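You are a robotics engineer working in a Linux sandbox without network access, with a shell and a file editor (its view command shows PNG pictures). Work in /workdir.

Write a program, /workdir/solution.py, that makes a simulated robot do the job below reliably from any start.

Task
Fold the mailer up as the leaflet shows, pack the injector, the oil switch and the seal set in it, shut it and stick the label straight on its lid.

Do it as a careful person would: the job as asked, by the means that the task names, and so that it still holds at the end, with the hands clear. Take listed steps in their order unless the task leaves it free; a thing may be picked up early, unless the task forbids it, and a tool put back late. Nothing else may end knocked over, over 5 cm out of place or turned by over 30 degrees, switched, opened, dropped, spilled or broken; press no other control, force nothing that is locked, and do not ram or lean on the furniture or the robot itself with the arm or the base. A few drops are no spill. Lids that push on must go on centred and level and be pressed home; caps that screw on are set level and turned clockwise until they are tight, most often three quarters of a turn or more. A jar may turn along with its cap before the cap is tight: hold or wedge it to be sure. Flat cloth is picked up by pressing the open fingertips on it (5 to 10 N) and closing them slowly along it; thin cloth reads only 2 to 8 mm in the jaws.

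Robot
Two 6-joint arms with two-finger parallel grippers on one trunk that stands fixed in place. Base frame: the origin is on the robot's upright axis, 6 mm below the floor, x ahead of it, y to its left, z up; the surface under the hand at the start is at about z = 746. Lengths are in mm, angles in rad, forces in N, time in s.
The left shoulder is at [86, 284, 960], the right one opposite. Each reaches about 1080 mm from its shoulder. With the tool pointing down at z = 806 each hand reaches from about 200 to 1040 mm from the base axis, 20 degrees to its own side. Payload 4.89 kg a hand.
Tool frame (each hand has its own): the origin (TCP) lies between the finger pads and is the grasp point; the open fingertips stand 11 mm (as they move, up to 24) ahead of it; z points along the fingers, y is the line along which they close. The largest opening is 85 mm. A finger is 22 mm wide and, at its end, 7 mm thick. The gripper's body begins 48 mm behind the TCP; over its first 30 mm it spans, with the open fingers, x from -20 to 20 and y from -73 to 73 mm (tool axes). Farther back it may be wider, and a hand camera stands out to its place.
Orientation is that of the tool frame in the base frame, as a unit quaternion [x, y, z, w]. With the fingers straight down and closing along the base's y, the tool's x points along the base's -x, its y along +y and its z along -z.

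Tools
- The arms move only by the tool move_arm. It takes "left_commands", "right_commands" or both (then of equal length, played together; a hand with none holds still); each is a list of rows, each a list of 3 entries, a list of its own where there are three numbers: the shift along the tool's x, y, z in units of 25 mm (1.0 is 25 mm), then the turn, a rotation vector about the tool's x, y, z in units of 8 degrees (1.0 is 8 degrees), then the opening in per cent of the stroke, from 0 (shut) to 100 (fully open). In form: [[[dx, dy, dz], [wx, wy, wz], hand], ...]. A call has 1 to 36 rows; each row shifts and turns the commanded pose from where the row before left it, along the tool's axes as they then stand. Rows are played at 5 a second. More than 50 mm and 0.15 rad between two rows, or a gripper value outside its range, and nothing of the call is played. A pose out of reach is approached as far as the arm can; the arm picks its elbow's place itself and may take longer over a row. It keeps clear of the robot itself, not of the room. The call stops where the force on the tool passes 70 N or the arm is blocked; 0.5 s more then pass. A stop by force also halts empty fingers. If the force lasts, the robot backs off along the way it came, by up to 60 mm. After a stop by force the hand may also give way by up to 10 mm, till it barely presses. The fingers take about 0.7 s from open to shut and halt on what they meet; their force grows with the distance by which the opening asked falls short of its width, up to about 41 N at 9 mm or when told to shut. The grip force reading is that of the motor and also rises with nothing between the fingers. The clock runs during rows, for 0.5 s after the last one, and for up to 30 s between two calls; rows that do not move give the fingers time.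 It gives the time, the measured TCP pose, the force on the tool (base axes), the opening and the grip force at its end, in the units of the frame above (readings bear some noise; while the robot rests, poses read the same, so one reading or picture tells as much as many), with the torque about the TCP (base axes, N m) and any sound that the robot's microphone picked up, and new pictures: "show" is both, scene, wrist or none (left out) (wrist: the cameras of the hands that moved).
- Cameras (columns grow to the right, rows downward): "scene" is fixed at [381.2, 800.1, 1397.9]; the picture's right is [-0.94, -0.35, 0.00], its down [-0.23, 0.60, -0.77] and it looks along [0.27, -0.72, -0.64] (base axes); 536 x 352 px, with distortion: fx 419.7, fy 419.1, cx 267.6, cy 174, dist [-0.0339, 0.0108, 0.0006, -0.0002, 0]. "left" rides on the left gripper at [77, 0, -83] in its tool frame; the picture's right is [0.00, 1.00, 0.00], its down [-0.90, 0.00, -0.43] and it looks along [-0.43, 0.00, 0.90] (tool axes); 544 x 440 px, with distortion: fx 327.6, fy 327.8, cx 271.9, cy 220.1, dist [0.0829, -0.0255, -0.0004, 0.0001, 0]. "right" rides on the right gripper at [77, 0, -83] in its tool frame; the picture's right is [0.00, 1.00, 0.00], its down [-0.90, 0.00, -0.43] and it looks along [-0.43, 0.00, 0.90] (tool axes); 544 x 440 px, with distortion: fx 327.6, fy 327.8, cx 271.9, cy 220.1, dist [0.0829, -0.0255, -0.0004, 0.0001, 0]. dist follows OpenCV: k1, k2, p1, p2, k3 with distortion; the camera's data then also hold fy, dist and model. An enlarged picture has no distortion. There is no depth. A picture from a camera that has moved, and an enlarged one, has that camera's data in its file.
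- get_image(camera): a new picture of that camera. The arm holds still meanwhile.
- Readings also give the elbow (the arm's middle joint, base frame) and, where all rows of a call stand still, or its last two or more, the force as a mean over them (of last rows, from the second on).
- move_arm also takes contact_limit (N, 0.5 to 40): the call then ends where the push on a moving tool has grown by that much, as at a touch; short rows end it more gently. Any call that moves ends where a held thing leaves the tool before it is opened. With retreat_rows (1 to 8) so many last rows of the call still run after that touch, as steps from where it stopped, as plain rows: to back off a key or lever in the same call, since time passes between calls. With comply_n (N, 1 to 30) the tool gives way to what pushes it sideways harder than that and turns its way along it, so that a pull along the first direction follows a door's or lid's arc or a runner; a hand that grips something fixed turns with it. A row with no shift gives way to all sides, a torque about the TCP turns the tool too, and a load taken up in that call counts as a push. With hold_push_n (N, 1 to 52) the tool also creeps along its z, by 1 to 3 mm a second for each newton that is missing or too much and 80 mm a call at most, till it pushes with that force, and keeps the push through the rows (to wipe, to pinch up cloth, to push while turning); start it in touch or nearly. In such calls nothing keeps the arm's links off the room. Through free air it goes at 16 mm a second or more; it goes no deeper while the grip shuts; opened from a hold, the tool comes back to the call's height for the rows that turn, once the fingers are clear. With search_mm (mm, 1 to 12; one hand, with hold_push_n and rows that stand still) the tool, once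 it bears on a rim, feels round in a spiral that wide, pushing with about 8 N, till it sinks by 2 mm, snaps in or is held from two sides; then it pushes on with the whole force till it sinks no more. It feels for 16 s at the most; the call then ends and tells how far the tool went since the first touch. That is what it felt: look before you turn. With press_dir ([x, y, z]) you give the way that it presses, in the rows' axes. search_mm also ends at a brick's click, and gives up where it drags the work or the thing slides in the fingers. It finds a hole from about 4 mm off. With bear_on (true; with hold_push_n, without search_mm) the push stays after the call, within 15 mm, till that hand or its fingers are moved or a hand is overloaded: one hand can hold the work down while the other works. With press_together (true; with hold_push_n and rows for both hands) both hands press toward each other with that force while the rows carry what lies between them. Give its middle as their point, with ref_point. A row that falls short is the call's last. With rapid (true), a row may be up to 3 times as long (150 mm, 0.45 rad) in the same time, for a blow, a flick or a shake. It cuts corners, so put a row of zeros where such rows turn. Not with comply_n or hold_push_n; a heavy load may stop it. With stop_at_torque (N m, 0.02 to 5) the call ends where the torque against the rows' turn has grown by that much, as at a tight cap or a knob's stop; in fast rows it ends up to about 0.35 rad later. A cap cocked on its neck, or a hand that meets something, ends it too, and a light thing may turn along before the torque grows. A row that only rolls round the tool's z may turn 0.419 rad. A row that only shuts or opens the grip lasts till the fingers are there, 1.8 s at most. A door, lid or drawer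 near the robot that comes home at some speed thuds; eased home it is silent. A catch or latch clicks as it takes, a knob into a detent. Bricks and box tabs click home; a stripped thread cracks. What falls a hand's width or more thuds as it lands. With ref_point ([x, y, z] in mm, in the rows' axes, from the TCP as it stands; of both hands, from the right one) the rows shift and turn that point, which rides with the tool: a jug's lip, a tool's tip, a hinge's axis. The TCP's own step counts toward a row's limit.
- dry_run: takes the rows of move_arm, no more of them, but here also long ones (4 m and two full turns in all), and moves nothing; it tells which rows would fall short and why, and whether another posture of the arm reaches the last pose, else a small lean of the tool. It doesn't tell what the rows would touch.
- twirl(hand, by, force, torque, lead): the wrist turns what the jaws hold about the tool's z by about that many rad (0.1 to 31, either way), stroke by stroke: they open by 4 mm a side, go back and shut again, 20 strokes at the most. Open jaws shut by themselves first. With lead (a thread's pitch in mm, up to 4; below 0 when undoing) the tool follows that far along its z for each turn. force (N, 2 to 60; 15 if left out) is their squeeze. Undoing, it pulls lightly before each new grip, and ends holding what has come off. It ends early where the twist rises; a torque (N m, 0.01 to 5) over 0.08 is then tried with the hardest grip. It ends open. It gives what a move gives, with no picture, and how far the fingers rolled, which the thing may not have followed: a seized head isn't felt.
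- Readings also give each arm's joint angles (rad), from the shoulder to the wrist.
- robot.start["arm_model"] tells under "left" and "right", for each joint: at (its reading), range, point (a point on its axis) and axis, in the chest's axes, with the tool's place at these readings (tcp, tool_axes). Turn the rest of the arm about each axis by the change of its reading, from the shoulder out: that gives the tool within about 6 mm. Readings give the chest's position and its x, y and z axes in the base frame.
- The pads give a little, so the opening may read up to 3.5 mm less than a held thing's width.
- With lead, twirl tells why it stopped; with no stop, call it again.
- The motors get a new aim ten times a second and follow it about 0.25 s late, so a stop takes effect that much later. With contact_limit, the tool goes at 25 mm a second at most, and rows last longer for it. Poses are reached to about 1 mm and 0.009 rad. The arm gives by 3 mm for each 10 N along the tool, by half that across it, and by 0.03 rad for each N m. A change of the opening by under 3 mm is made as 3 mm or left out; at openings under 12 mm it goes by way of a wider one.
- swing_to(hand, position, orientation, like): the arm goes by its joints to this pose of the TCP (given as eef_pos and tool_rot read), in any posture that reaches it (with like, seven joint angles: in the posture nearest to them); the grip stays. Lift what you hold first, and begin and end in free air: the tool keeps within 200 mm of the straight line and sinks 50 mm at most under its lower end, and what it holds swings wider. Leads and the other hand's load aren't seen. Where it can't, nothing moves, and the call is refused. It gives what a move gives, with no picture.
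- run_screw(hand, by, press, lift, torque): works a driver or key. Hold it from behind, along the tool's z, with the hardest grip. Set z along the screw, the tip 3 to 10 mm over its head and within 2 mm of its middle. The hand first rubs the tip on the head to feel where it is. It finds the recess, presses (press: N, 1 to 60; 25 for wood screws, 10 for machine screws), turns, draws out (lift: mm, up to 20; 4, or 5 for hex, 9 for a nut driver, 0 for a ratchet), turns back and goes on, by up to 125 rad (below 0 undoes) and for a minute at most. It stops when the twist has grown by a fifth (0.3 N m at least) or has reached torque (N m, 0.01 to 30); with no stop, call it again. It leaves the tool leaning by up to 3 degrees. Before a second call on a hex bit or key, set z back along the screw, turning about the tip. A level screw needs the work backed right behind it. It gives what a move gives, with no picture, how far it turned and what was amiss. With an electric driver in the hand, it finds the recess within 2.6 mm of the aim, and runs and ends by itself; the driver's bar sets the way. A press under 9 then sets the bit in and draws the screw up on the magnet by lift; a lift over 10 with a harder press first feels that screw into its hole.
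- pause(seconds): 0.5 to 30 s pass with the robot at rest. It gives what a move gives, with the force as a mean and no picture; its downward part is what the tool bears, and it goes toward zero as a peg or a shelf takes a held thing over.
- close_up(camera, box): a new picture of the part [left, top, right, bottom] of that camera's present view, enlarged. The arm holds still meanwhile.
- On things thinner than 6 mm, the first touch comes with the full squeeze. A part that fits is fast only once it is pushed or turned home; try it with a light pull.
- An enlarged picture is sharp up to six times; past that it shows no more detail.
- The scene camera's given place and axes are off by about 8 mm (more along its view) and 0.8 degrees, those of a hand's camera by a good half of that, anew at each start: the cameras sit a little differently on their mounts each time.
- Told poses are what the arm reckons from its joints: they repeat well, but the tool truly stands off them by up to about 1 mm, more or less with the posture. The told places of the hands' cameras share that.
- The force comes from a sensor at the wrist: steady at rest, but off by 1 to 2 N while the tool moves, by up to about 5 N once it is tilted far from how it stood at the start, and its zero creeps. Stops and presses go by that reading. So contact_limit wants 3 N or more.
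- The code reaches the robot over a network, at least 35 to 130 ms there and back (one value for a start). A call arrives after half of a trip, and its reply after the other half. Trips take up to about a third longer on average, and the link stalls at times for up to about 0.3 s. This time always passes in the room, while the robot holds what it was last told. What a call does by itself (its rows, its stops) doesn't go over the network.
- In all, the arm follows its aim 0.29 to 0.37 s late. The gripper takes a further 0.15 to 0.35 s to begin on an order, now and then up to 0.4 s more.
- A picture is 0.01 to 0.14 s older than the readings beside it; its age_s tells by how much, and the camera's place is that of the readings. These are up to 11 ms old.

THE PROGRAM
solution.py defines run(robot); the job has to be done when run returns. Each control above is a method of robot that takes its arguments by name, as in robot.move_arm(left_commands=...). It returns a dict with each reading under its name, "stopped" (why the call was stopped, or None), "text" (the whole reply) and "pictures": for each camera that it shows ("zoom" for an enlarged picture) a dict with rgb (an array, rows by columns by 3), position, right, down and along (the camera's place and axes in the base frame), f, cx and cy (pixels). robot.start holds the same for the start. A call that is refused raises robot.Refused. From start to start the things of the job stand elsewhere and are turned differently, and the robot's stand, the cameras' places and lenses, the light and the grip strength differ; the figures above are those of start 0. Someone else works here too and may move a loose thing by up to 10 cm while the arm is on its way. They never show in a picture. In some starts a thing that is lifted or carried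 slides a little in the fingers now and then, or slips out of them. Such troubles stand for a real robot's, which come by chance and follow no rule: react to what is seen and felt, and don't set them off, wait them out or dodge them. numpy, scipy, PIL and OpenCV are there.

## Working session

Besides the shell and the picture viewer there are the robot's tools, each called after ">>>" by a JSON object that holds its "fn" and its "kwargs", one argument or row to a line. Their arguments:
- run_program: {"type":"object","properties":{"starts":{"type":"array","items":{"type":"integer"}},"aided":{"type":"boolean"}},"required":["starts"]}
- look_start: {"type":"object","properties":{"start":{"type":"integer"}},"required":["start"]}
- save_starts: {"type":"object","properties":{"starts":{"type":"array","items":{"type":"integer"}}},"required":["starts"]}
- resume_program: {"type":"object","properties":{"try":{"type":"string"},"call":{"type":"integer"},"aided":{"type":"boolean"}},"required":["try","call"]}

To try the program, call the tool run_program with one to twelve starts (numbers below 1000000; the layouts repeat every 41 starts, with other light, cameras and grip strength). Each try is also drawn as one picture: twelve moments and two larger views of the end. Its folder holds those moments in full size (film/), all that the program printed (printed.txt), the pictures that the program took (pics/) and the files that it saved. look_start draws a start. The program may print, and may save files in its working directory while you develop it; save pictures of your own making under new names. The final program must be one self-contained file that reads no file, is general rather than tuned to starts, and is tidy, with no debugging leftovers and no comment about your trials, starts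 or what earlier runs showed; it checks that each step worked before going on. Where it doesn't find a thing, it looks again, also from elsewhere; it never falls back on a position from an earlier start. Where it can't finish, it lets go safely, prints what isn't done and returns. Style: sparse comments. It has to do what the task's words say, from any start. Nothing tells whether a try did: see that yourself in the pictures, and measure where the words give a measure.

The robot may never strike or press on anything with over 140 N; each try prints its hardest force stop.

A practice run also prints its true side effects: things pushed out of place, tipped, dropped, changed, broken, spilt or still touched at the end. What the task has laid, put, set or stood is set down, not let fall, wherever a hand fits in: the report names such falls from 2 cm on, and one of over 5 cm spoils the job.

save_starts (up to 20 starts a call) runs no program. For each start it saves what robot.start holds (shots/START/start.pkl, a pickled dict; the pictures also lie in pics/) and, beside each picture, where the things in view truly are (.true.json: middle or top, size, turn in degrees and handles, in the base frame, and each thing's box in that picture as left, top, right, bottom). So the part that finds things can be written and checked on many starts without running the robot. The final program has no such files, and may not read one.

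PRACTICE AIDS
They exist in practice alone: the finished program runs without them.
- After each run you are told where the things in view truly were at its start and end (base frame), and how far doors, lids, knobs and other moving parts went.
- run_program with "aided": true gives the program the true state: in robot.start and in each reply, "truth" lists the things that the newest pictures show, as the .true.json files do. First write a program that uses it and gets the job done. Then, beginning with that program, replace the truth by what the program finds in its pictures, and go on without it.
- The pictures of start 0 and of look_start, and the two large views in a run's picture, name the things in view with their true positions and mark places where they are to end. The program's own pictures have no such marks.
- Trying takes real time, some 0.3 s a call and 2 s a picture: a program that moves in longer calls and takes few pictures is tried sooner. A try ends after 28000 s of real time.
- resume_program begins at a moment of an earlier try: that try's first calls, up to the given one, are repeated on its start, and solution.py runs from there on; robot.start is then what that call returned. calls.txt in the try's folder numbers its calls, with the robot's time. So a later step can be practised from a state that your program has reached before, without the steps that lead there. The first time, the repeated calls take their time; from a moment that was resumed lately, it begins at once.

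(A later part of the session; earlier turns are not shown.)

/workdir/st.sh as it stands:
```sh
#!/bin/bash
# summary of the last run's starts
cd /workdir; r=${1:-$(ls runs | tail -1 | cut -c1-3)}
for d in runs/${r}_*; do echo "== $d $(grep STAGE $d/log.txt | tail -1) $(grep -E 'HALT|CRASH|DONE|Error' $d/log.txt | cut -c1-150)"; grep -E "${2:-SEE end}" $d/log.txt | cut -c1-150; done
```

```bash
cd /workdir && ./st.sh "" "TEST|SEE end|SEARCH"; for d in runs/065*; do echo $d $(grep -m1 'SEE held' $d/log.txt | cut -c1-50); grep CART $d/log.txt | tail -3; done
```

```text
== runs/065_start16 STAGE shut 377 t=674 HALT the lid does not go home
TEST DROP
SEARCHED
SEE end err 0.7,0.7,0.4 0.2d t0 | Linner=85 Ltop=95 Rinner=95 Rtop=85 lid=75 tuck=100
== runs/065_start26 STAGE stick_label 342 t=635 DONE 383 t=717
SEE end err -0.7,-0.0,0.2 0.5d t0 | Linner=85 Ltop=95
== runs/065_start27 STAGE pack 171 t=342 HALT the oil switch could not be gripped
TEST DROP
SEE end err -1.9,2.1,0.4 -1.8d t0 | Linner=86
== runs/065_start30 STAGE shut 267 t=496 HALT the lid does not stay shut
TEST DROP
SEE end err -0.8,0.9,0.2 0.3d t0 | Ltop=94 Lwing=94 lid=40 tuck=73
== runs/065_start31 STAGE stick_label 383 t=718 DONE 424 t=802
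TEST DROP
TEST DROP
SEE end err -1.8,1.6,0.4 -0.5d t0 | Linner=86 Ltop=94 Lwing=95 Rinner=97 Rtop=82
== runs/065_start35 STAGE raise_back 35 t=59 HALT the mailer is not as expected
TEST SWING
SEARCHED
SEE end err 286.8,-271.0,-643.9 -51.2d t128 | 
runs/065_start16 SEE held 158 err 1.5,-3.0,0.4 -1.4d t0 | Lbe=-24 R
CART injector None / 41.7,-20.0,15 1d t0
CART seal set 44.3,-24.3,3 -0d / 27.2,-28.0,37 1d t0
CART oil switch -41.9,-8.0,3 87d / -43.1,-9.5,22 87d t90
runs/065_start26 SEE held 158 err 1.1,-4.4,0.2 -1.6d t0 | Lbe=-22 R
CART injector -25.1,30.2,3 1d / -24.3,28.8,15 -0d t0
CART seal set -17.3,-22.8,3 0d / -18.9,-24.0,15 1d t0
CART oil switch 51.8,-12.2,3 -90d / 54.7,-12.6,20 -89d t0
runs/065_start27 SEE held 158 err 0.2,-2.4,0.4 -1.6d t0 | Lbe=-23 R
CART injector -23.2,31.3,3 1d / -23.5,30.3,14 1d t0
CART oil switch -180.7,-18.7,77 -90d / -180.6,-18.7,95 90d t0
CART injector -23.2,31.0,3 1d / -23.4,30.0,14 1d t0
runs/065_start30 SEE held 158 err 0.5,-1.9,0.2 -1.3d t0 | Lbe=-22 R
CART injector -19.5,36.3,3 4d / -25.0,31.7,15 -0d t0
CART seal set -47.6,-15.2,3 1d / -13.1,-25.0,59 -0d t23
CART oil switch -6.6,-19.3,3 -88d / -1.9,-22.6,31 78d t23
runs/065_start31 SEE held 158 err 0.1,-1.9,0.4 -1.8d t0 | Lbe=-24 R
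CART injector -19.4,31.4,3 -1d / -21.4,31.5,14 -0d t0
CART seal set -17.4,-22.5,3 -0d / -20.0,-22.0,14 -0d t0
CART oil switch 50.8,-11.8,3 90d / 54.8,-12.1,19 90d t0
runs/065_start35 SEE held 158 err 0.6,-5.0,1.1 -2.1d t0 | Lbe=-20 R
```

```bash
cd /workdir && ls && wc -l dev/*.py && ls runs | tail -20 && cat dev/exp.py
```

```text
__pycache__
addl.py
dev
dev_058
drops.py
ends.py
final_058.py
hm.sh
layouts.pkl
lg.py
lg.sh
lq.sh
mk.py
mk.sh
model.py
mont.py
off.py
old
ortho0.py
ortho1.py
pics
r2.py
reach.py
replay.py
rm.py
runs
shots
solution.py
st.sh
start0
stubs.py
tl2.py
tl3.py
vt.py
zm.sh
   83 dev/dbg.py
   17 dev/exp.py
  291 dev/fold.py
   74 dev/geom.py
  145 dev/label.py
  148 dev/lib.py
   38 dev/main.py
  108 dev/pack.py
  333 dev/place.py
  341 dev/see.py
  140 dev/shut.py
 1718 total
059_start31
059_start32
059_start33
059_start34
059_start35
061_start16
061_start26
061_start27
061_start30
061_start31
061_start35
062_start35
063_start35
064_start35
065_start16
065_start26
065_start27
065_start30
065_start31
065_start35
DROPS={(934,-92):{'oil switch':-125},(932,-107):{'injector':-160,'seal set':-142},(793,-182):{'oil switch':0},(686,-292):{'oil switch':-88},(541,-235):{'injector':-70}}
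_move=Job.move
def _m(g,paths,*a,**k):
    import sys
    f=sys._getframe(1)
    if f.f_code.co_name=='put_in' and k.get('speed')==120:
        D=[d for p,d in DROPS.items() if np.hypot(p[0]-g.label['x'],p[1]-g.label['y'])<15]
        if D and f.f_locals['name'] in D[0]:
            p=f.f_locals['at'](D[0].pop(f.f_locals['name']),f.f_locals['lane'],77); note('TEST DROP')
            _move(g,{'left':p},speed=120,rest=2); _move(g,{'left':p.moved(gap=p.gap+12)},rest=4); _move(g,{'left':p},rest=3)
    return _move(g,paths,*a,**k)
Job.move=_m
_rise=rise
def rise(g,hand,by):
    _rise(g,hand,by)
    if by==90 and np.hypot(686-g.label['x'],-292-g.label['y'])<15:
        w=workplace(g,depth=-3); square_up(g,Frame(w.o,w.yaw+5)); note('TEST SWING'); measure(g, look_at_side(g, -1), {}); note('TEST',g.edge.local(g.M.o),g.M.yaw-g.edge.yaw)
```

```bash
cd /workdir && cat dev/pack.py
```

```text
# name: (where it is set down in the box, its turn there, whether it is gripped across its width)
STOWAGE = {'injector': ((-25, -1), 0, True), 'oil switch': ((54, -12), 90, True), 'seal set': ((-20, -22), 0, False)}
INJECTOR_ROW = 31.0


def in_box(g, p):
    return (abs(g.M.local(p)[:2]) < (92, 58)).all()


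def lookout(g, side, forward=5):
    return viewpoint(g.M, (side * 25, -5, 35), 380, tilted(side, 32, forward))


def inspect(g):
    """Look into the open box: update its place and that of the cartons in it."""
    views = g.look({HAND[s]: over(g, HAND[s], lookout(g, s), 100) for s in HAND})
    measure(g, views, {})
    for name, known in g.cartons.items():
        g.cartons[name] = find_carton(views, g.whites, name, g.box['z'] + 3, lambda p: in_box(g, p), 9) or known
        carton_note(g, name, None if g.cartons[name] is known else g.cartons[name])  # DEBUG


def put_in(g, name):
    (u, v), yaw, across = STOWAGE[name]
    if name == 'seal set':
        # Beside the oil switch, or squarely on top of it where that leaves no room.
        switch = g.M.local(g.cartons['oil switch'].o)[0]
        u = switch if abs(switch) < 28 else np.clip(switch - 74 * np.sign(switch), -27, 27)
    grip, lane, slid = pick(g, name, across, depth=11), min(v, -18), 0.0

    def at(*place):
        pose = max((setting(grip, g.cartons[name], Frame(g.M.point(place), g.M.yaw + yaw + k)) for k in (0, 180)),
                   key=lambda p: p.R[:, 0] @ g.M.R @ (-1, -1, 0))
        return pose.moved(-slid * pose.R[:, 0])

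    gate = g.M.point(-180, lane, 77)
    own, other = g.look({'left': [grip.moved(UP * 42), at(-240, lane, 43), at(-180, lane, 77)]}, ('left', 'right'))
    seen = find_carton([own], g.whites, name, gate[2], lambda p: np.linalg.norm(p - gate) < 40, 7)
    carton_note(g, name, seen)  # DEBUG
    if seen and np.linalg.norm(seen.o - gate) > 3:
        slid = (seen.o - gate) @ g.at['left'].R[:, 0]
    measure(g, [other], {})
    if holds(g, name, across):
        g.move({'left': [at(u, lane, 77), at(u, lane, 45)]}, speed=120)
    for k in range(3 if holds(g, name, across) else 0):
        spot = (u + 4 * k, v) if across else (u, v - 2.5 * k)
        g.move({'left': [at(*spot, 29), at(*spot, 0)]}, speed=25, contact_limit=6)
        tell(g, 'down', 'left', 'right')  # DEBUG
        if g.at['left'].tip[2] < at(*spot, 16).tip[2]:
            break
    g.move({'left': g.at['left'].moved(UP, gap=grip.gap + 11)}, rest=3)
    forward = lane - g.M.local(g.at['left'].tip)[1]
    g.move({'left': [g.at['left'].moved(g.M.R @ d) for d in ((0, 0, 22), (0, forward, 45), (0, forward, 85))]})


def push_back(g):
    """Push the injector toward the back wall with two fingers."""
    (u, v, _), R = g.M.local(g.cartons['injector'].o), tilted(-1, 9, 0)
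    u, start, end = np.clip(u, -30, -20), max(v - 40, -41), INJECTOR_ROW - 34
    g.move({'left': g.M.pose((u, start, 100), R, 32)})
    grip_wall(g, 1)
    g.move({'left': g.M.pose((u, start, 36), R, 32)})
    if not g.move({'left': g.M.pose((u, start, 12), R, 32)}, speed=25, contact_limit=6):
        g.move({'left': g.M.pose((u, end, 12), R, 32)}, speed=30, rest=1)
    g.move({'left': [g.at['left'].moved(g.M.R @ (0, -2, 25)), g.M.pose((u, -25, 100), R, 32)]})
    let_go(g, 'right', 30)


def haul(g, goal):
    grip_wall(g, 1)
    shift_box(g, 1, goal)
    let_go(g, 'right', 30)


def stow(g, name):
    for _ in range(4):
        put_in(g, name)
        inspect(g)
        if not in_box(g, g.cartons[name].o):
            seek_carton(g, name)
        if in_box(g, g.cartons[name].o):
            return
        if outside(g.M, (240, 126), g.cartons[name].o) < 85:
            # The hand has no room beside the box.
            haul(g, bench(g, 165))
            set_aside(g, name, around_bench(g))
            haul(g, bench(g))
        inspect(g)
    raise Halt('the %s is not in the box' % name)


def pack(g):
    g.move({'left': lookout(g, -1)})
    shift_box(g, 1, bench(g))
    let_go(g, 'right', 30)
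    inspect(g)
    stow(g, 'injector')
    for _ in range(3):
        if g.M.local(g.cartons['injector'].o)[1] < INJECTOR_ROW - 4:
            push_back(g)
            inspect(g)
    stow(g, 'oil switch')
    stow(g, 'seal set')
    if np.linalg.norm(g.M.o - bench(g).o) > 25 or abs(wrap(g.M.yaw - bench(g).yaw)) > 8:
        haul(g, bench(g))
        inspect(g)
```

```bash
cd /workdir && cat dev/place.py
```

```text
class Job(Rig):
    """The robot and what it knows of the scene."""

    def __init__(self, robot):
        super().__init__(robot)
        self.mounts, self.cartons = {}, {}
        self.box = self.edge = self.label = self.whites = None

    @property
    def M(self):
        return frame_of(self.box)

    def look(self, paths=None, hands=None):
        if paths:
            self.move(paths, speed=200, rest=2)
        poses = {h: self.measured(h) for h in self.at}
        views = [View(h, self.robot.get_image(camera=h)['pictures'][h], self.mounts, poses) for h in hands or paths]
        keep(self, views)  # DEBUG
        return views


def frame_of(state):
    return Frame((state['x'], state['y'], state['z']), state['yaw'])


def over(g, hand, goal, height=130):
    """A way to the goal that first rises to this height above the table."""
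    level = g.box['z'] + height
    return [p.moved(UP * max(0, level - p.tip[2])) for p in (g.at[hand], goal)] + [goal]


def overviews(g):
    """Pairs of pictures of the whole table, from one vantage after another."""
    room = Frame((0, 0, 740), -90)
    for across, ahead, distance, tilt in ((270, 565, 540, 0), (270, 830, 570, 18), (470, 720, 500, 10),
                                          (170, 720, 480, 10)):
        poses = {HAND[s]: viewpoint(room, (s * across, ahead, 0), distance, lean(tilt, -90, -90)) for s in HAND}
        yield g.look({h: [g.at[h].moved(UP * max(0, 1010 - g.at[h].tip[2])), p] for h, p in poses.items()})


def find_blank(g, z):
    views = []
    for pair in overviews(g):
        views += pair
        if len(views) > 2:
            state = MAILER.fit(spot_blank(views, z), views, dict(PLACE, z=10), (12, 8, 5))
            if MAILER.support(state, views, reach=5).sum() > 200:
                return state, views
    raise Halt('the flat mailer was not found')


def middle(g):
    """A frame at the middle of the flat blank."""
    return Frame(g.M.point(0, 50, 0), g.M.yaw)


def survey(g):
    g.box, views = find_blank(g, 741)
    square = Frame(middle(g).o, -90)
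    for across, tilt, toward, camera in ((50, 28, -45, -20), (60, 34, -35, -150)):
        views += g.look({HAND[s]: viewpoint(square, (s * across, 0, 0), 380, slant(s, tilt, toward, camera))
                         for s in HAND})
    mounts = {(h, i): 4 if i < 3 else 0.5 for h in g.at for i in range(6)}
    g.box = MAILER.fit(g.box, views, {**PLACE, 'z': 10, **mounts}, (12, 7, 4))
    g.move({HAND[s]: [above(square, (s * 105, 0), tilted(s, 8, 0), g.box['z'] - square.o[2] + z) for z in (116, 16)]
            for s in HAND})
    g.move({h: p.moved(UP * -19) for h, p in g.at.items()}, speed=30, rest=1)
    if min(g.force(h)[2] for h in g.at) < 3:
        g.move({h: p.moved(UP * -7) for h, p in g.at.items()}, speed=30, rest=1)
    g.box['z'] = np.mean([g.measured(h).tip[2] for h in g.at]) - 3.2
    g.move({h: p.moved(UP * 60) for h, p in g.at.items()})
    g.box = MAILER.fit(g.box, views, {**PLACE, **mounts}, (5, 3, 2, 2))
    g.mounts.update({k: g.box.pop(k) for k in mounts})
    g.whites, z = card_colour(views, g.box), g.box['z']
    more = overviews(g)
    while not find_things(g, views):
        pair = next(more, None)
        if pair is None:
            raise Halt('the table edge, the label or a carton was not found')
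        views += pair
    close = g.look({HAND[s]: over(g, HAND[s], g.edge.pose((s * 200, 90, 220), lean(0, 0, -90))) for s in HAND})
    g.edge = table_edge(close, z, g.edge) or g.edge
    versus(g, 'survey edge %.0f %.1f' % (g.edge.o[0], g.edge.yaw))  # DEBUG


def find_things(g, views):
    z = g.box['z']
    g.edge, g.label = table_edge(views[:2] + views[8:], z), spot_label(views[:4] + views[8:], g.whites, z)
    if not (g.edge and g.label):
        return False
    g.label = LABEL.fit(g.label, views, dict(PLACE, z=2))
    g.cartons = {name: find_carton(views, g.whites, name, z, lambda p: on_table(g, p), 9) for name in CARTONS}
    return all(g.cartons.values())


def on_table(g, p):
    return 0 < g.edge.local(p)[1] < 620 and abs(p[1]) < 750


def outside(frame, size, P):
    """Distance of points from an oblong that is centred in a frame."""
    return np.linalg.norm(np.maximum(abs(frame.local(P)[..., :2]) - vec(*size[:2]) / 2, 0), axis=-1)


FEEDER = (120, 118, 75)
OVERHANG = 20.0
NOOK = vec(166.6, 73.1)


def feeder(g):
    return Frame(frame_of(g.label).point(0, 36, -FEEDER[2]), g.label['yaw'])


def workplace(g, room=300, depth=OVERHANG):
    """A place for the mailer this far behind the table's edge, with this much room to a feeder abreast of it."""
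    u, v, _ = g.edge.local([feeder(g).point(x, y, 0) for x in (-60, 0, 60) for y in range(-82, 83, 20)]).T
    u += np.interp(v - depth, (150, 200, 300), (0, 90, 170))
    return Frame(g.edge.point(min(260, *u) - room, depth, 0), g.edge.yaw)


def bench(g, room=230):
    """Where the folded box is packed and shut."""
    return workplace(g, room, np.clip(620 - g.edge.o[0], 85, 210))


def around_bench(g):
    place = bench(g)
    return [place.point(u, v, 0) for u in range(-250, 200, 30) for v in range(-80, 161, 30)]


def outlines(path):
    """Points on the blank's rim along a path of its middle; a path's rows are x, y, z, yaw."""
    rim = MAILER.spot[MAILER.cut][::3] - (0, 50, 0)
    return np.array([rim @ turn('z', p[3]).T + p[:3] for p in path])


def plan_slide(g):
    """A path to the workplace that keeps off the feeder and off what stands at the back of the table."""
    start, work = vec(*middle(g).o, g.M.yaw), workplace(g)
    yaw = start[3] + wrap(work.yaw - start[3])
    pivot, goal = work.point(0, 160, 0), vec(*work.point(0, 60, 0), yaw)
    routes = [[start, goal]]
    for bearing in (-90, -120, -150, 180, -60):
        for length in (10, 60, 130):
            aside = start + (*work.R @ vec(cosd(bearing), sind(bearing), 0) * length, 0)
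            routes += [[start, aside, goal], [start, aside, vec(*pivot, start[3]), vec(*pivot, yaw), goal]]
    best = []
    for route in routes:
        path = np.vstack([start] + [np.linspace(a, b, 2 + int(np.linalg.norm((b - a) * (1, 1, 1, 3)) / 14))[1:]
                                    for a, b in zip(route, route[1:])])
        rim = outlines(path)
        room = outside(feeder(g), FEEDER, rim).min(1)
        cell = np.clip(g.M.local(rim[g.edge.local(rim)[..., 1] > 440])[:, :2] * 2 + 700, 0, 1399).astype(int)
        strays = (MAILER.raster[cell[:, 1], cell[:, 0]] == 255).sum()
        near_edge = np.maximum(0, 60 - g.edge.local(path[1:, :3])[:, 1]).sum()
        best.append((10 * np.maximum(0, 25 - room).sum() + 5 * strays + near_edge + len(path), len(best), path))
    return min(best)[2]


def above(frame, spot, R, height):
    """Shut fingers whose lowest point is this high over a spot."""
    return frame.pose(touching((*spot, height), -UP, R), R)


def stretch(p, side=-1):
    """How far a point lies beyond the easy reach of an upright hand."""
    return np.linalg.norm(p[:2] - (60, -420 * side)) - 880


def reaching(p, side, camera):
    """Tool axes as upright as the arm's reach allows at this point."""
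    tilt = np.interp(stretch(p, side), (-500, -420, 15, 150), (-8, 0, 0, 29))
    return lean(tilt, np.degrees(np.arctan2(-420 * side - p[1], 60 - p[0])), camera)


def fingers_at(place, spots, height):
    """The right and the left hand at two spots beside the blank, a little open so as not to nip its edge."""
    poses, gap = {}, 4
    for side, spot in zip(HAND, spots):
        p = Frame(place[:3], place[3]).point(spot[0], spot[1] - 50, height)
        R = reaching(p, side, place[3] - 90 * np.sign(spots[0][0]))
        poses[HAND[side]] = Pose((*p[:2], touching(p, -UP, R)[2] + gap / 2 * abs(R[2, 1])), R, gap)
    return poses


def shove(g, path, loose, snug):
    """Set the fingers down at the loose spots and push the blank along the path from the snug ones."""
    g.move({h: over(g, h, p) for h, p in fingers_at(path[0], loose, 12).items()})
    g.move(fingers_at(path[0], loose, -0.7), speed=35)
    steps = [fingers_at(p, snug, -0.7) for p in path]
    snagged = g.move({h: [s[h] for s in steps] for h in g.at}, speed=50, rest=2, contact_limit=25)
    free = g.at if snagged else fingers_at(path[-1], loose, 1)
    g.move({h: [p] + 4 * [p.moved(UP, 10)] + [p.moved(UP * 40, 10)] for h, p in free.items()})
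    x, y, _ = Frame(path[-1, :3], path[-1, 3]).point(0, -50, 0)
    g.box.update(x=x, y=y, yaw=path[-1, 3])


def slide(g, path):
    """Cage the blank by two opposite nooks between ear and side flap, and take it as far as one stroke goes."""
    def merit(nook):
        swing = abs(wrap(path[:, 3] + np.degrees(np.arctan2(nook[1], nook[0])) + 90))
        return np.cumprod(swing < 72).sum(), (path[0, 3] - path[-1, 3]) * nook.prod()

    nook = max((NOOK * (u, v) for u in (1, -1) for v in (1, -1)), key=merit)
    spots = np.array([nook, -nook])
    shove(g, path[:merit(nook)[0]], spots + 7 * np.sign(spots), spots + 3 * np.sign(spots))


def square_up(g, work):
    """Push each side flap by its edge to where it belongs."""
    ends = [np.sign(work.local(g.M.point(side * 185, 0, 0))[1]) for side in HAND]
    path = np.array([(*middle(g).o, g.M.yaw), (*work.point(0, 50, 0), g.M.yaw + wrap(work.yaw - g.M.yaw))])
    shove(g, path, *[[(side * 185, end * v) for side, end in zip(HAND, ends)] for v in (78, 69.3)])


def locate_blank(g):
    square = Frame(middle(g).o, -90)
    views = g.look({HAND[s]: over(g, HAND[s], viewpoint(square, (s * 90, 0, 0), 380, tilted(s, 12, 0))) for s in HAND})
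    state = MAILER.fit(g.box, views, PLACE, (16, 10, 5, 2.5, 2))
    note('support %.2f' % MAILER.support(state, views).mean(), 'lag', g.M.local(frame_of(state).o).round(1), round(state['yaw'] - g.M.yaw, 1))  # DEBUG
    if MAILER.support(state, views).mean() < 0.6:
        state = dict(find_blank(g, g.box['z'])[0], z=g.box['z'])
    g.box = state
    versus(g, 'blank')  # DEBUG


def place_blank(g):
    for _ in range(10):
        locate_blank(g)
        work, path = workplace(g), plan_slide(g)
        rim = outlines(path)
        fingers = [Frame(p[:3], p[3]).point(u, v, 0) for p in path for u in (-185, 185) for v in (-140, 40)]
        fingers += [work.point(u, v, 0) for u in (-135, -170) for v in (250, 290)]
        for name in sorted(CARTONS, key=lambda n: -g.cartons[n].o[1]):
            set_aside(g, name, np.vstack([*rim, *fingers, *around_bench(g), rim[-1] - 30 * work.R[:, 0]]))
        off = work.local(g.M.o)
        note('off', off.round(1), round(wrap(g.M.yaw - work.yaw), 1))  # DEBUG
        if abs(off[0]) < 15 and abs(off[1]) + 4 * abs(wrap(g.M.yaw - work.yaw)) < 6:
            return
        if abs(off[0]) < 15 and abs(off[1]) + 3 * abs(wrap(g.M.yaw - work.yaw)) < 45:
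            square_up(g, work)
        else:
            slide(g, path)
    raise Halt('the flat mailer would not slide to the edge of the table')


def set_aside(g, name, swept):
    """Move a carton if it lies far off or near these points."""
    size = CARTONS[name][0]
    for _ in range(4):
        if outside(g.cartons[name], size, swept).min() > 15 and stretch(g.cartons[name].o) < 0:
            break
        grip = pick(g, name, across=True)
        carton = g.cartons[name]
        spots = [Frame(g.edge.point(-left, depth, 0), carton.yaw)
                 for left in range(300, 601, 15) for depth in range(90, 361, 15)]
        others = np.vstack([f.point(c * k * CARTONS[n][0]) for n, f in g.cartons.items() if n != name
                            for c in CORNERS[:4] for k in ((1, 1, 0), (0, 1, 0))])
        spot = min(spots, key=lambda f: np.linalg.norm(f.o - carton.o) + 50 * (
            max(0, 40 - outside(f, size, swept).min()) + max(0, 50 - outside(f, size, others).min())
            + max(0, 500 - f.o[0]) + max(0, stretch(f.o) + 20)))
        goal = setting(grip, carton, spot)
        g.move({'left': [grip.moved(UP * 40), goal.moved(UP * 40), goal.moved(UP * 8)]})
        if holds(g, name, across=True):
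            g.move({'left': goal.moved(-UP)}, speed=20, contact_limit=6)
            g.cartons[name] = spot
            let_go(g, 'left', 16)
        else:
            let_go(g, 'left', 16)
            seek_carton(g, name)
    else:
        raise Halt('the %s could not be set aside' % name)


def setting(grip, carton, spot):
    """The hand's pose when the carton that it grips lies on a spot."""
    level = unit(grip.R[:, 1] * (1, 1, 0))
    x = np.cross(level, grip.R[:, 2])
    return spot.pose(carton.local(grip.tip), carton.R.T @ aim(np.cross(x, level), x), grip.gap)


def let_go(g, hand, wider):
    g.move({hand: g.at[hand].moved(gap=min(85, g.at[hand].gap + wider))}, rest=3)
    g.move({hand: g.at[hand].moved(UP * 90)})


def holds(g, name, across):
    return g.width('left') > CARTONS[name][0][across] - 3.6


def seek_carton(g, name):
    for views in overviews(g):
        found = find_carton(views, g.whites, name, g.box['z'], lambda p: on_table(g, p), 9)
        if found:
            g.cartons[name] = found
            return
    raise Halt('the %s was not found' % name)


def pick(g, name, across, depth=14):
    """Grip a carton from above with the left hand, across its width or along its length."""
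    size = CARTONS[name][0]

    def grip_pose():
        carton = g.cartons[name]
        R = reaching(carton.o, -1, 160 + wrap(carton.yaw + (0 if across else 90) - 160, 180))
        gap = min(85, size[across] + 22 - 36 * abs(R[2, 1]))
        return Pose(carton.point(0, 0, max(size[2] - depth, 2 + (gap / 2 + 7) * abs(R[2, 1]))), R, gap)

    for _ in range(7):
        hover = grip_pose().moved(UP * 100)
        views = g.look({'left': over(g, 'left', hover, 100)})
        found = find_carton(views, g.whites, name, g.box['z'], lambda p: on_table(g, p), 5)
        if not found:
            seek_carton(g, name)
            continue
        g.cartons[name] = found
        if not fake(g) and name in g.robot.T: note('pick', name, found.local(g.robot.T[name]['centre']).round(1), round(wrap(g.robot.T[name]['yaw'] - found.yaw, 180), 1))  # DEBUG
        grip = grip_pose()
        if np.linalg.norm((grip.tip - hover.tip)[:2]) > 25:
            continue
        g.move({'left': [grip.moved(UP * 60), grip.moved(UP * (depth + 12))]})
        if g.move({'left': grip}, speed=25, contact_limit=7):
            continue
        grip = grip.moved(gap=size[across] - 5)
        g.move({'left': grip}, rest=4)
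        note('grip', g.width('left'), g.last.get('left_finger_force'))  # DEBUG
        if holds(g, name, across):
            return grip
        let_go(g, 'left', 25)
    raise Halt('the %s could not be gripped' % name)
```

```bash
cd /workdir && cat dev/fold.py dev/main.py
```

```text
def hold(g, hand, spot, R, force=25):
    """Pin the card to the table with at least about this force."""
    g.move({hand: [above(g.M, spot, R, 45), above(g.M, spot, R, 9)]})
    g.move({hand: above(g.M, spot, R, -13)}, speed=30)
    if g.force(hand)[2] < force:
        g.move({hand: g.at[hand].moved(UP * max(-9, (g.force(hand)[2] - force) / 2.3))}, speed=30)


def rise(g, hand, by):
    g.move({hand: [g.at[hand].moved(UP * 14), g.at[hand].moved(UP * by)]}, speed=100)


def carried_by(name):
    return [name] + [n for child, panel in PANELS.items() if panel[0] == name for n in carried_by(child)]


def match(guess, views, ranges):
    """How well the mailer fits the pictures near this guess, and its state there."""
    moved = [n for name in ranges for n in carried_by(name)]
    state = MAILER.fit(guess, views, dict(x=6, y=6, yaw=3), (16, 10, 5), [n for n in PANELS if n not in moved])
    for name, (low, high) in ranges.items():
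        state = MAILER.scan(state, views, name, np.arange(low, high, 1.0), carried_by(name))
    loose = {n: 2 for n in PANELS if abs(state.get(n, 0)) > 20} | {n: 5 for n in moved}
    state = MAILER.fit(state, views, dict(x=3, y=3, yaw=1) | loose, (8, 4, 2.5, 2))
    return (MAILER.support(state, views, moved) - 0.5).sum(), state


def search_around(state, views):
    fits = [MAILER.fit(dict(state, x=state['x'] + dx, y=state['y'] + dy), views, PLACE, (16, 12, 6, 3))
            for dx in range(-100, 101, 25) for dy in range(-100, 101, 25)]
    return max(fits, key=lambda s: (MAILER.support(s, views) - 0.5).sum())


def measure(g, views, ranges):
    """Update the mailer's place and the angles of the panels named, which lie within the ranges given."""
    score, state = match(g.box, views, ranges)
    if score <= 0:
        poses = {view.hand: g.at[view.hand] for view in views}
        views = g.look({h: p.moved(UP * 40) for h, p in poses.items()})
        score, state = match(search_around(g.box, views), views + g.look(poses), ranges)
        note('SEARCHED')  # DEBUG
    if score <= 0:
        raise Halt('the mailer is not as expected')
    g.box = state
    versus(g, 'measure %.2f' % MAILER.support(state, views).mean(), [n for k in ranges for n in carried_by(k) if abs(state[n]) > 3])  # DEBUG


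def on_tuck(g, back):
    """The slanted fingers bear on the left rim of the tuck flap."""
    r, below = np.interp(back, (0, 90), (208, 194)), 16 + 16 * max(0, cosd(back))
    return g.M.pose((-69, 61.5 + r * cosd(back) + below * sind(back), r * sind(back) - below * cosd(back)),
                    lean(46, 180, 0))


def on_wall(g, name, spot, angle, R):
    """Near the end of a wall's travel the push goes straight down, so that the blank stays put."""
    return g.M.pose(behind(name, spot, {name: min(angle, 148)}, R) - UP * 0.9 * max(0, angle - 148), R)


def on_back(g, back):
    R = lean(7, 110, 0)
    return on_wall(g, 'back', (0, 108), back, R)


def on_front(g, front):
    R = lean(np.interp(front, (30, 110), (29, 5)), -90, 0)
    return on_wall(g, 'front', (40, -np.interp(front, (0, 60), (117, 108))), front, R)


def start_back(g):
    """Tip the blank over the table's edge to get a finger under its far end, and break the back crease."""
    M, upright, R = g.M, lean(0, 0, -90), lean(46, 180, 0)
    lever = 100 - g.edge.local(M.o)[1]
    g.move({'right': [above(M, (10, -100), upright, z) for z in (60, 7)],
            'left': [M.pose((-135, 272, 120), R), M.pose((-110, 272, 14), R)]})
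    g.move({'right': above(M, (10, -100), upright, 3 - 0.28 * lever)}, speed=20, rest=1)
    g.move({'left': M.pose((-69, 272, 12), R)}, speed=60)
    g.move({'right': above(M, (10, -100), upright, 10)}, speed=30)
    rise(g, 'right', 40)
    hold(g, 'right', (50, 15), lean(30, 0, -90))
    g.box['back'] = 75
    g.move({'left': [on_tuck(g, a) for a in (15, 30, 45, 60, 75)]}, speed=120)
    tell(g, 'up', 'scene')  # DEBUG
    g.box['back'] = 35
    g.move({'left': [on_tuck(g, a) for a in (60, 45, 28)]}, speed=120)
    rise(g, 'right', 40)


def raise_back(g):
    start_back(g)
    hold(g, 'right', (205, 15), lean(25, 0, -90), 48)
    bend = 158
    for _ in range(4):
        R, aside = lean(20, 160, 0), -110 * g.M.R[:, 0]
        arc = [on_tuck(g, a) for a in np.linspace(g.box['back'] - 10, 130, 8)]
        down = [g.M.pose(behind('lid', (-50, 205), {'back': 127}, R), R), on_back(g, 128)]
        g.box['back'] = 128
        g.move({'left': arc}, speed=100)
        g.move({'left': down}, speed=100)
        g.box['back'] = bend
        g.move({'left': on_back(g, bend)}, speed=40, rest=40)
        tell(g, 'held %d' % bend, 'left')  # DEBUG
        g.box['back'] = 128
        g.move({'left': down[-1]}, speed=60)
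        g.move({'left': [down[0], arc[-1]]}, speed=100)
        g.box['back'] = bend - 72
        arc = [on_tuck(g, a) for a in np.linspace(130, 62, 6)]
        g.move({'left': arc}, speed=120)
        views = g.look({'left': [arc[-1].moved(aside), viewpoint(g.M, (-70, 50, 70), 360, tilted(-1, 45, 0))]})
        g.box.update({('back ear', s): -10 for s in HAND})
        measure(g, views, {'back': (15, 110)})
        if g.box['back'] > 83 or bend >= 163:
            break
        bend = min(163, bend + 1.2 * (88 - g.box['back']))
        start = on_tuck(g, g.box['back'] - 10)
        g.move({'left': [start.moved(aside), start]})
    if g.box['back'] < 70:
        raise Halt('the back wall does not stay up')
    rise(g, 'right', 90)
    if g.edge.local(g.M.o)[1] < OVERHANG - 9:
        square_up(g, workplace(g, depth=OVERHANG + 4))
        measure(g, look_at_side(g, -1), {})


def raise_front(g):
    g.move({'left': g.M.pose((-70, 0, 100), lean(30, -163, -90))})
    hold(g, 'left', (-50, 9), lean(30, -163, -90))
    under, out = on_front(g, 0).moved(UP * -8), -g.M.R[:, 1]
    g.move({'right': [under.moved(13 * out + UP * 90), under.moved(13 * out + UP * 5)]})
    g.move({'right': under}, speed=60)
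    bend, start = 158, 0
    for _ in range(3):
        g.box['front'] = bend
        g.move({'right': [on_front(g, a) for a in np.linspace(start, bend, 11)]}, speed=60, rest=40)
        tell(g, 'held %d' % bend, 'right')  # DEBUG
        g.box['front'] = bend - 72
        g.move({'right': [on_front(g, a) for a in np.linspace(bend, 55, 7)]}, speed=60)
        vantage = viewpoint(g.M, (70, -20, 30), 320, tilted(1, 40, -17))
        views = g.look({'right': [g.at['right'].moved(UP * 60), vantage]})
        g.box.update({('front ear', s): -14 for s in HAND})
        measure(g, views, {'front': (15, 100)} | {('front ear', s): (-35, 10) for s in HAND})
        if g.box['front'] > 83 or bend >= 163:
            break
        bend, start = min(163, bend + 1.2 * (90 - g.box['front'])), 55
        g.move({'right': [on_front(g, start).moved(UP * 60), on_front(g, start)]})
    if g.box['front'] < 70:
        raise Halt('the front wall does not stay up')


def on_ear(g, side, end, angle):
    wall = 'back' if end > 0 else 'front'
    ear = wall + ' ear', side
    R = tilted(side, np.interp(angle, (0, 70, 160), (42, 38, 33) if end > 0 else (5, 22, 22)),
               np.interp(angle, (0, 45, 160), (-15, 10, 19) if end > 0 else (6, 0, -18)))
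    return g.M.pose(behind(ear, (side * 143, end * 80), {wall: 86, ear: angle}, R), R)


def backed_off(pose, by):
    return pose.moved(-by * pose.R[:, 2])


def look_at_side(g, side):
    return g.look({HAND[side]: viewpoint(g.M, (side * 90, 5, 30), 290, tilted(side, 28, 0))})


def fold_ears(g, side):
    hand = HAND[side]
    ears = {1: ('back ear', side), -1: ('front ear', side)}
    bends = {1: 154, -1: 154}
    for _ in range(4):
        for end, bend in bends.items():
            start = g.box.get(ears[end], 0) - 20
            first = on_ear(g, side, end, start)
            g.move({hand: [backed_off(first, 90), first]})
            g.box[ears[end]] = bend
            g.move({hand: [on_ear(g, side, end, a) for a in np.linspace(start, bend, 10)]}, speed=70, rest=30)
            tell(g, 'held %d' % bend, hand)  # DEBUG
            g.box[ears[end]] = 90
            g.move({hand: [on_ear(g, side, end, a) for a in np.linspace(bend, 60, 6)]}, speed=70)
            g.move({hand: backed_off(g.at[hand], 25).moved(UP * 60)})
        measure(g, look_at_side(g, side), {ear: (-20, 125) for ear in ears.values()})
        bends = {end: min(170, bend + 1.3 * (93 - g.box[ears[end]])) for end, bend in bends.items()
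                 if g.box[ears[end]] < 86}
        if not bends:
            break
    if min(g.box[ear] for ear in ears.values()) < 76:
        raise Halt('the %s ears do not stay folded in' % hand)


def under_flap(g, side, outer):
    """The shut fingers lift the side flap, at first with their narrow side, which keeps them off the table's edge."""
    R = tilted(side, np.interp(outer, (20, 90), (30, 14)), np.interp(outer, (20, 90), (-11, 15)))
    R = R @ turn('z', side * np.interp(outer, (15, 75), (90, 0)))
    spot = side * np.interp(outer, (0, 20, 50, 90), (233, 222, 210, 206)), np.interp(outer, (10, 90), (-63, -15))
    angles = {('outer', side): outer} | {(n, side): min(outer, 10) / 2 for n in ('top', 'inner')}
    return g.M.pose(behind(('inner', side), spot, angles, R), R)


def on_flap(g, side, curl):
    """The inner finger bears on the upright side flap, and the outer one backs the wall as the flap curls over."""
    R = tilted(side, np.interp(curl, (115, 150), (14, 7)), np.interp(curl, (10, 130), (15, 38)))
    Rp, t = panel_frame(('inner', side), {('outer', side): 90, ('top', side): curl / 2, ('inner', side): curl / 2})
    out = R[:, 1] * np.sign(R[0, 1] * side)
    hull = np.vstack([TIP_HULL, TIP_HULL * (1, 0, 1)]) @ R.T
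    depth = (hull[hull @ out < 0.1] @ Rp[:, 2]).max()
    corner = t + Rp @ vec(side * np.interp(curl, (10, 150), (206, 213)), np.interp(curl, (10, 130), (-15, 32)), -depth)
    span = max(0, np.interp(curl, (100, 125), (114, 106)) - side * corner[0])
    gap = np.interp(curl, (10, 60), (0, span)) / abs(out[0])
    return g.M.pose(corner + out * gap / 2, R, gap)


def roll_side(g, side):
    hand, under = HAND[side], under_flap(g, side, 0)
    beside = under.moved(side * 22 * g.M.R[:, 0])
    g.move({hand: [beside.moved(UP * 110), beside.moved(UP * 30)]})
    if g.move({hand: beside}, speed=25, contact_limit=10):
        raise Halt('the %s flap does not overhang the table' % hand)
    g.move({hand: under}, speed=50)
    tell(g, 'under', hand)  # DEBUG
    g.box.update({('outer', side): 90, ('top', side): 5, ('inner', side): 5})
    g.move({hand: [under_flap(g, side, a) for a in range(10, 91, 10)]}, speed=80)
    tell(g, 'flap up', hand, 'scene')  # DEBUG
    g.box.update({('top', side): 75, ('inner', side): 75})
    g.move({hand: [on_flap(g, side, a) for a in (10, 30, 50, 70, 85, 105, 120, 135, 150)]}, speed=50)
    tell(g, 'curled F%.0f' % g.force(hand)[2], hand, 'scene')  # DEBUG


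def latch_side(g, side):
    """Squeeze the wall flat, and press its rolled edge with the palm until both tabs click into their slots."""
    def at(z, gap):
        return g.M.pose((side * 100, 32, z), tilted(side, 0, 38), gap)

    hand, g.clicks = HAND[side], 0
    g.clicks = 2 * fake(g)  # DEBUG
    for gap in (6, 5, 0, 5, 0, 0):
        # Closing on the way up keeps the tabs off the floor.
        g.move({hand: [between(g.at[hand], at(32, gap), t) for t in np.linspace(0.1, 1, 8)]}, rest=4)
        tell(g, 'closed %s' % g.last.get(hand + '_finger_force'), hand)  # DEBUG
        if gap and g.width(hand) > 21:
            g.move({hand: [at(32, 32)] * 3 + [at(20, 32), at(20, 26)]}, rest=2)
            continue
        for z in (7, 2, -2, -5, -8, -11):
            g.move({hand: at(z, gap)}, speed=20, rest=1)
            if g.force(hand)[2] > (25 if g.clicks > 1 else 55):
                break
        g.move({hand: [at(20, gap), at(20, 26)]}, rest=2)
        if g.clicks > 1:
            break
    else:
        raise Halt('the tabs of the %s wall did not click home' % hand)
    tell(g, 'clicked', hand)  # DEBUG
    g.move({hand: at(-3, 26)}, speed=20, rest=12)
    tell(g, 'flattened', hand)  # DEBUG
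    g.box.update({(n, side): 90 for n in ('top', 'inner', 'front ear', 'back ear')}, front=88, back=88)
    g.move({hand: [at(20, 26), g.M.pose((side * 100, 10, 95), tilted(side, 0, 20), 30)]})


def grip_wall(g, side, v=-8, forward=0):
    pose = g.M.pose((side * 100, v, 32), tilted(side, 0, forward), 40)
    g.move({HAND[side]: [backed_off(pose, 65), pose]})
    g.move({HAND[side]: g.at[HAND[side]].moved(gap=0)}, rest=4)


def shift_box(g, side, goal):
    """Slide the box by the wall that is gripped."""
    grip = g.at[HAND[side]]
    pose = goal.pose(g.M.local(grip.tip), g.M.R.T @ grip.R)
    g.box.update(x=goal.o[0], y=goal.o[1], yaw=goal.yaw)
    g.move({HAND[side]: pose}, speed=70, rest=1)


def right_wall(g):
    fold_ears(g, 1)
    roll_side(g, 1)
    g.move({'left': g.at['left'].moved(UP * 8)})
def right_latch(g):  # DEBUG
    latch_side(g, 1)
    rise(g, 'left', 30)
    g.move({'left': g.M.pose((-150, 10, 130), tilted(-1, 25, 0))})


def left_wall(g):
    grip_wall(g, 1)
    shift_box(g, 1, workplace(g, 170, OVERHANG - 3))
    measure(g, look_at_side(g, -1), {(n, -1): (-25, 10) for n in ('front ear', 'back ear')})
    fold_ears(g, -1)
def left_roll(g):  # DEBUG
    roll_side(g, -1)
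    latch_side(g, -1)


STEPS = [('finding the things', survey),
         ('laying out the mailer', place_blank),
         ('raising the back wall', raise_back),
         ('raising the front wall', raise_front),
         ('rolling in the right wall', right_wall),
         ('', right_latch),  # DEBUG
         ('rolling in the left wall', left_wall),
         ('', left_roll),  # DEBUG
         ('packing the cartons', pack),
         ('folding the wings', fold_wings),
         ('folding the tuck flap', fold_tuck),
         ('shutting the lid', shut),
         ('sticking on the label', stick_label)]


def withdraw(g):
    """Set down what is held, let go and raise both hands clear."""
    for hand in g.at:
        try:
            if g.width(hand) > max(25, g.at[hand].gap + 1):
                g.move({hand: g.at[hand].moved(UP * -100)}, speed=25, contact_limit=6)
            g.move({hand: g.at[hand].moved(gap=min(85, g.width(hand) + 14))}, rest=3)
            g.move({hand: g.at[hand].moved(UP * max(0, 950 - g.at[hand].tip[2]))}, speed=25, contact_limit=20)
        except (Halt, g.robot.Refused) as trouble:
            print('The %s hand is not clear: %s.' % (hand, trouble))


def run(robot):
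    g = Job(robot)
    for i, (_, step) in enumerate(STEPS):
        try:
            step(g)
        except (Halt, robot.Refused) as trouble:
            print('Stopped: %s. Not done: %s.' % (trouble, ', '.join(name for name, _ in STEPS[i:])))
            return withdraw(g)
    print('The mailer is folded, packed, shut and labelled.')
```

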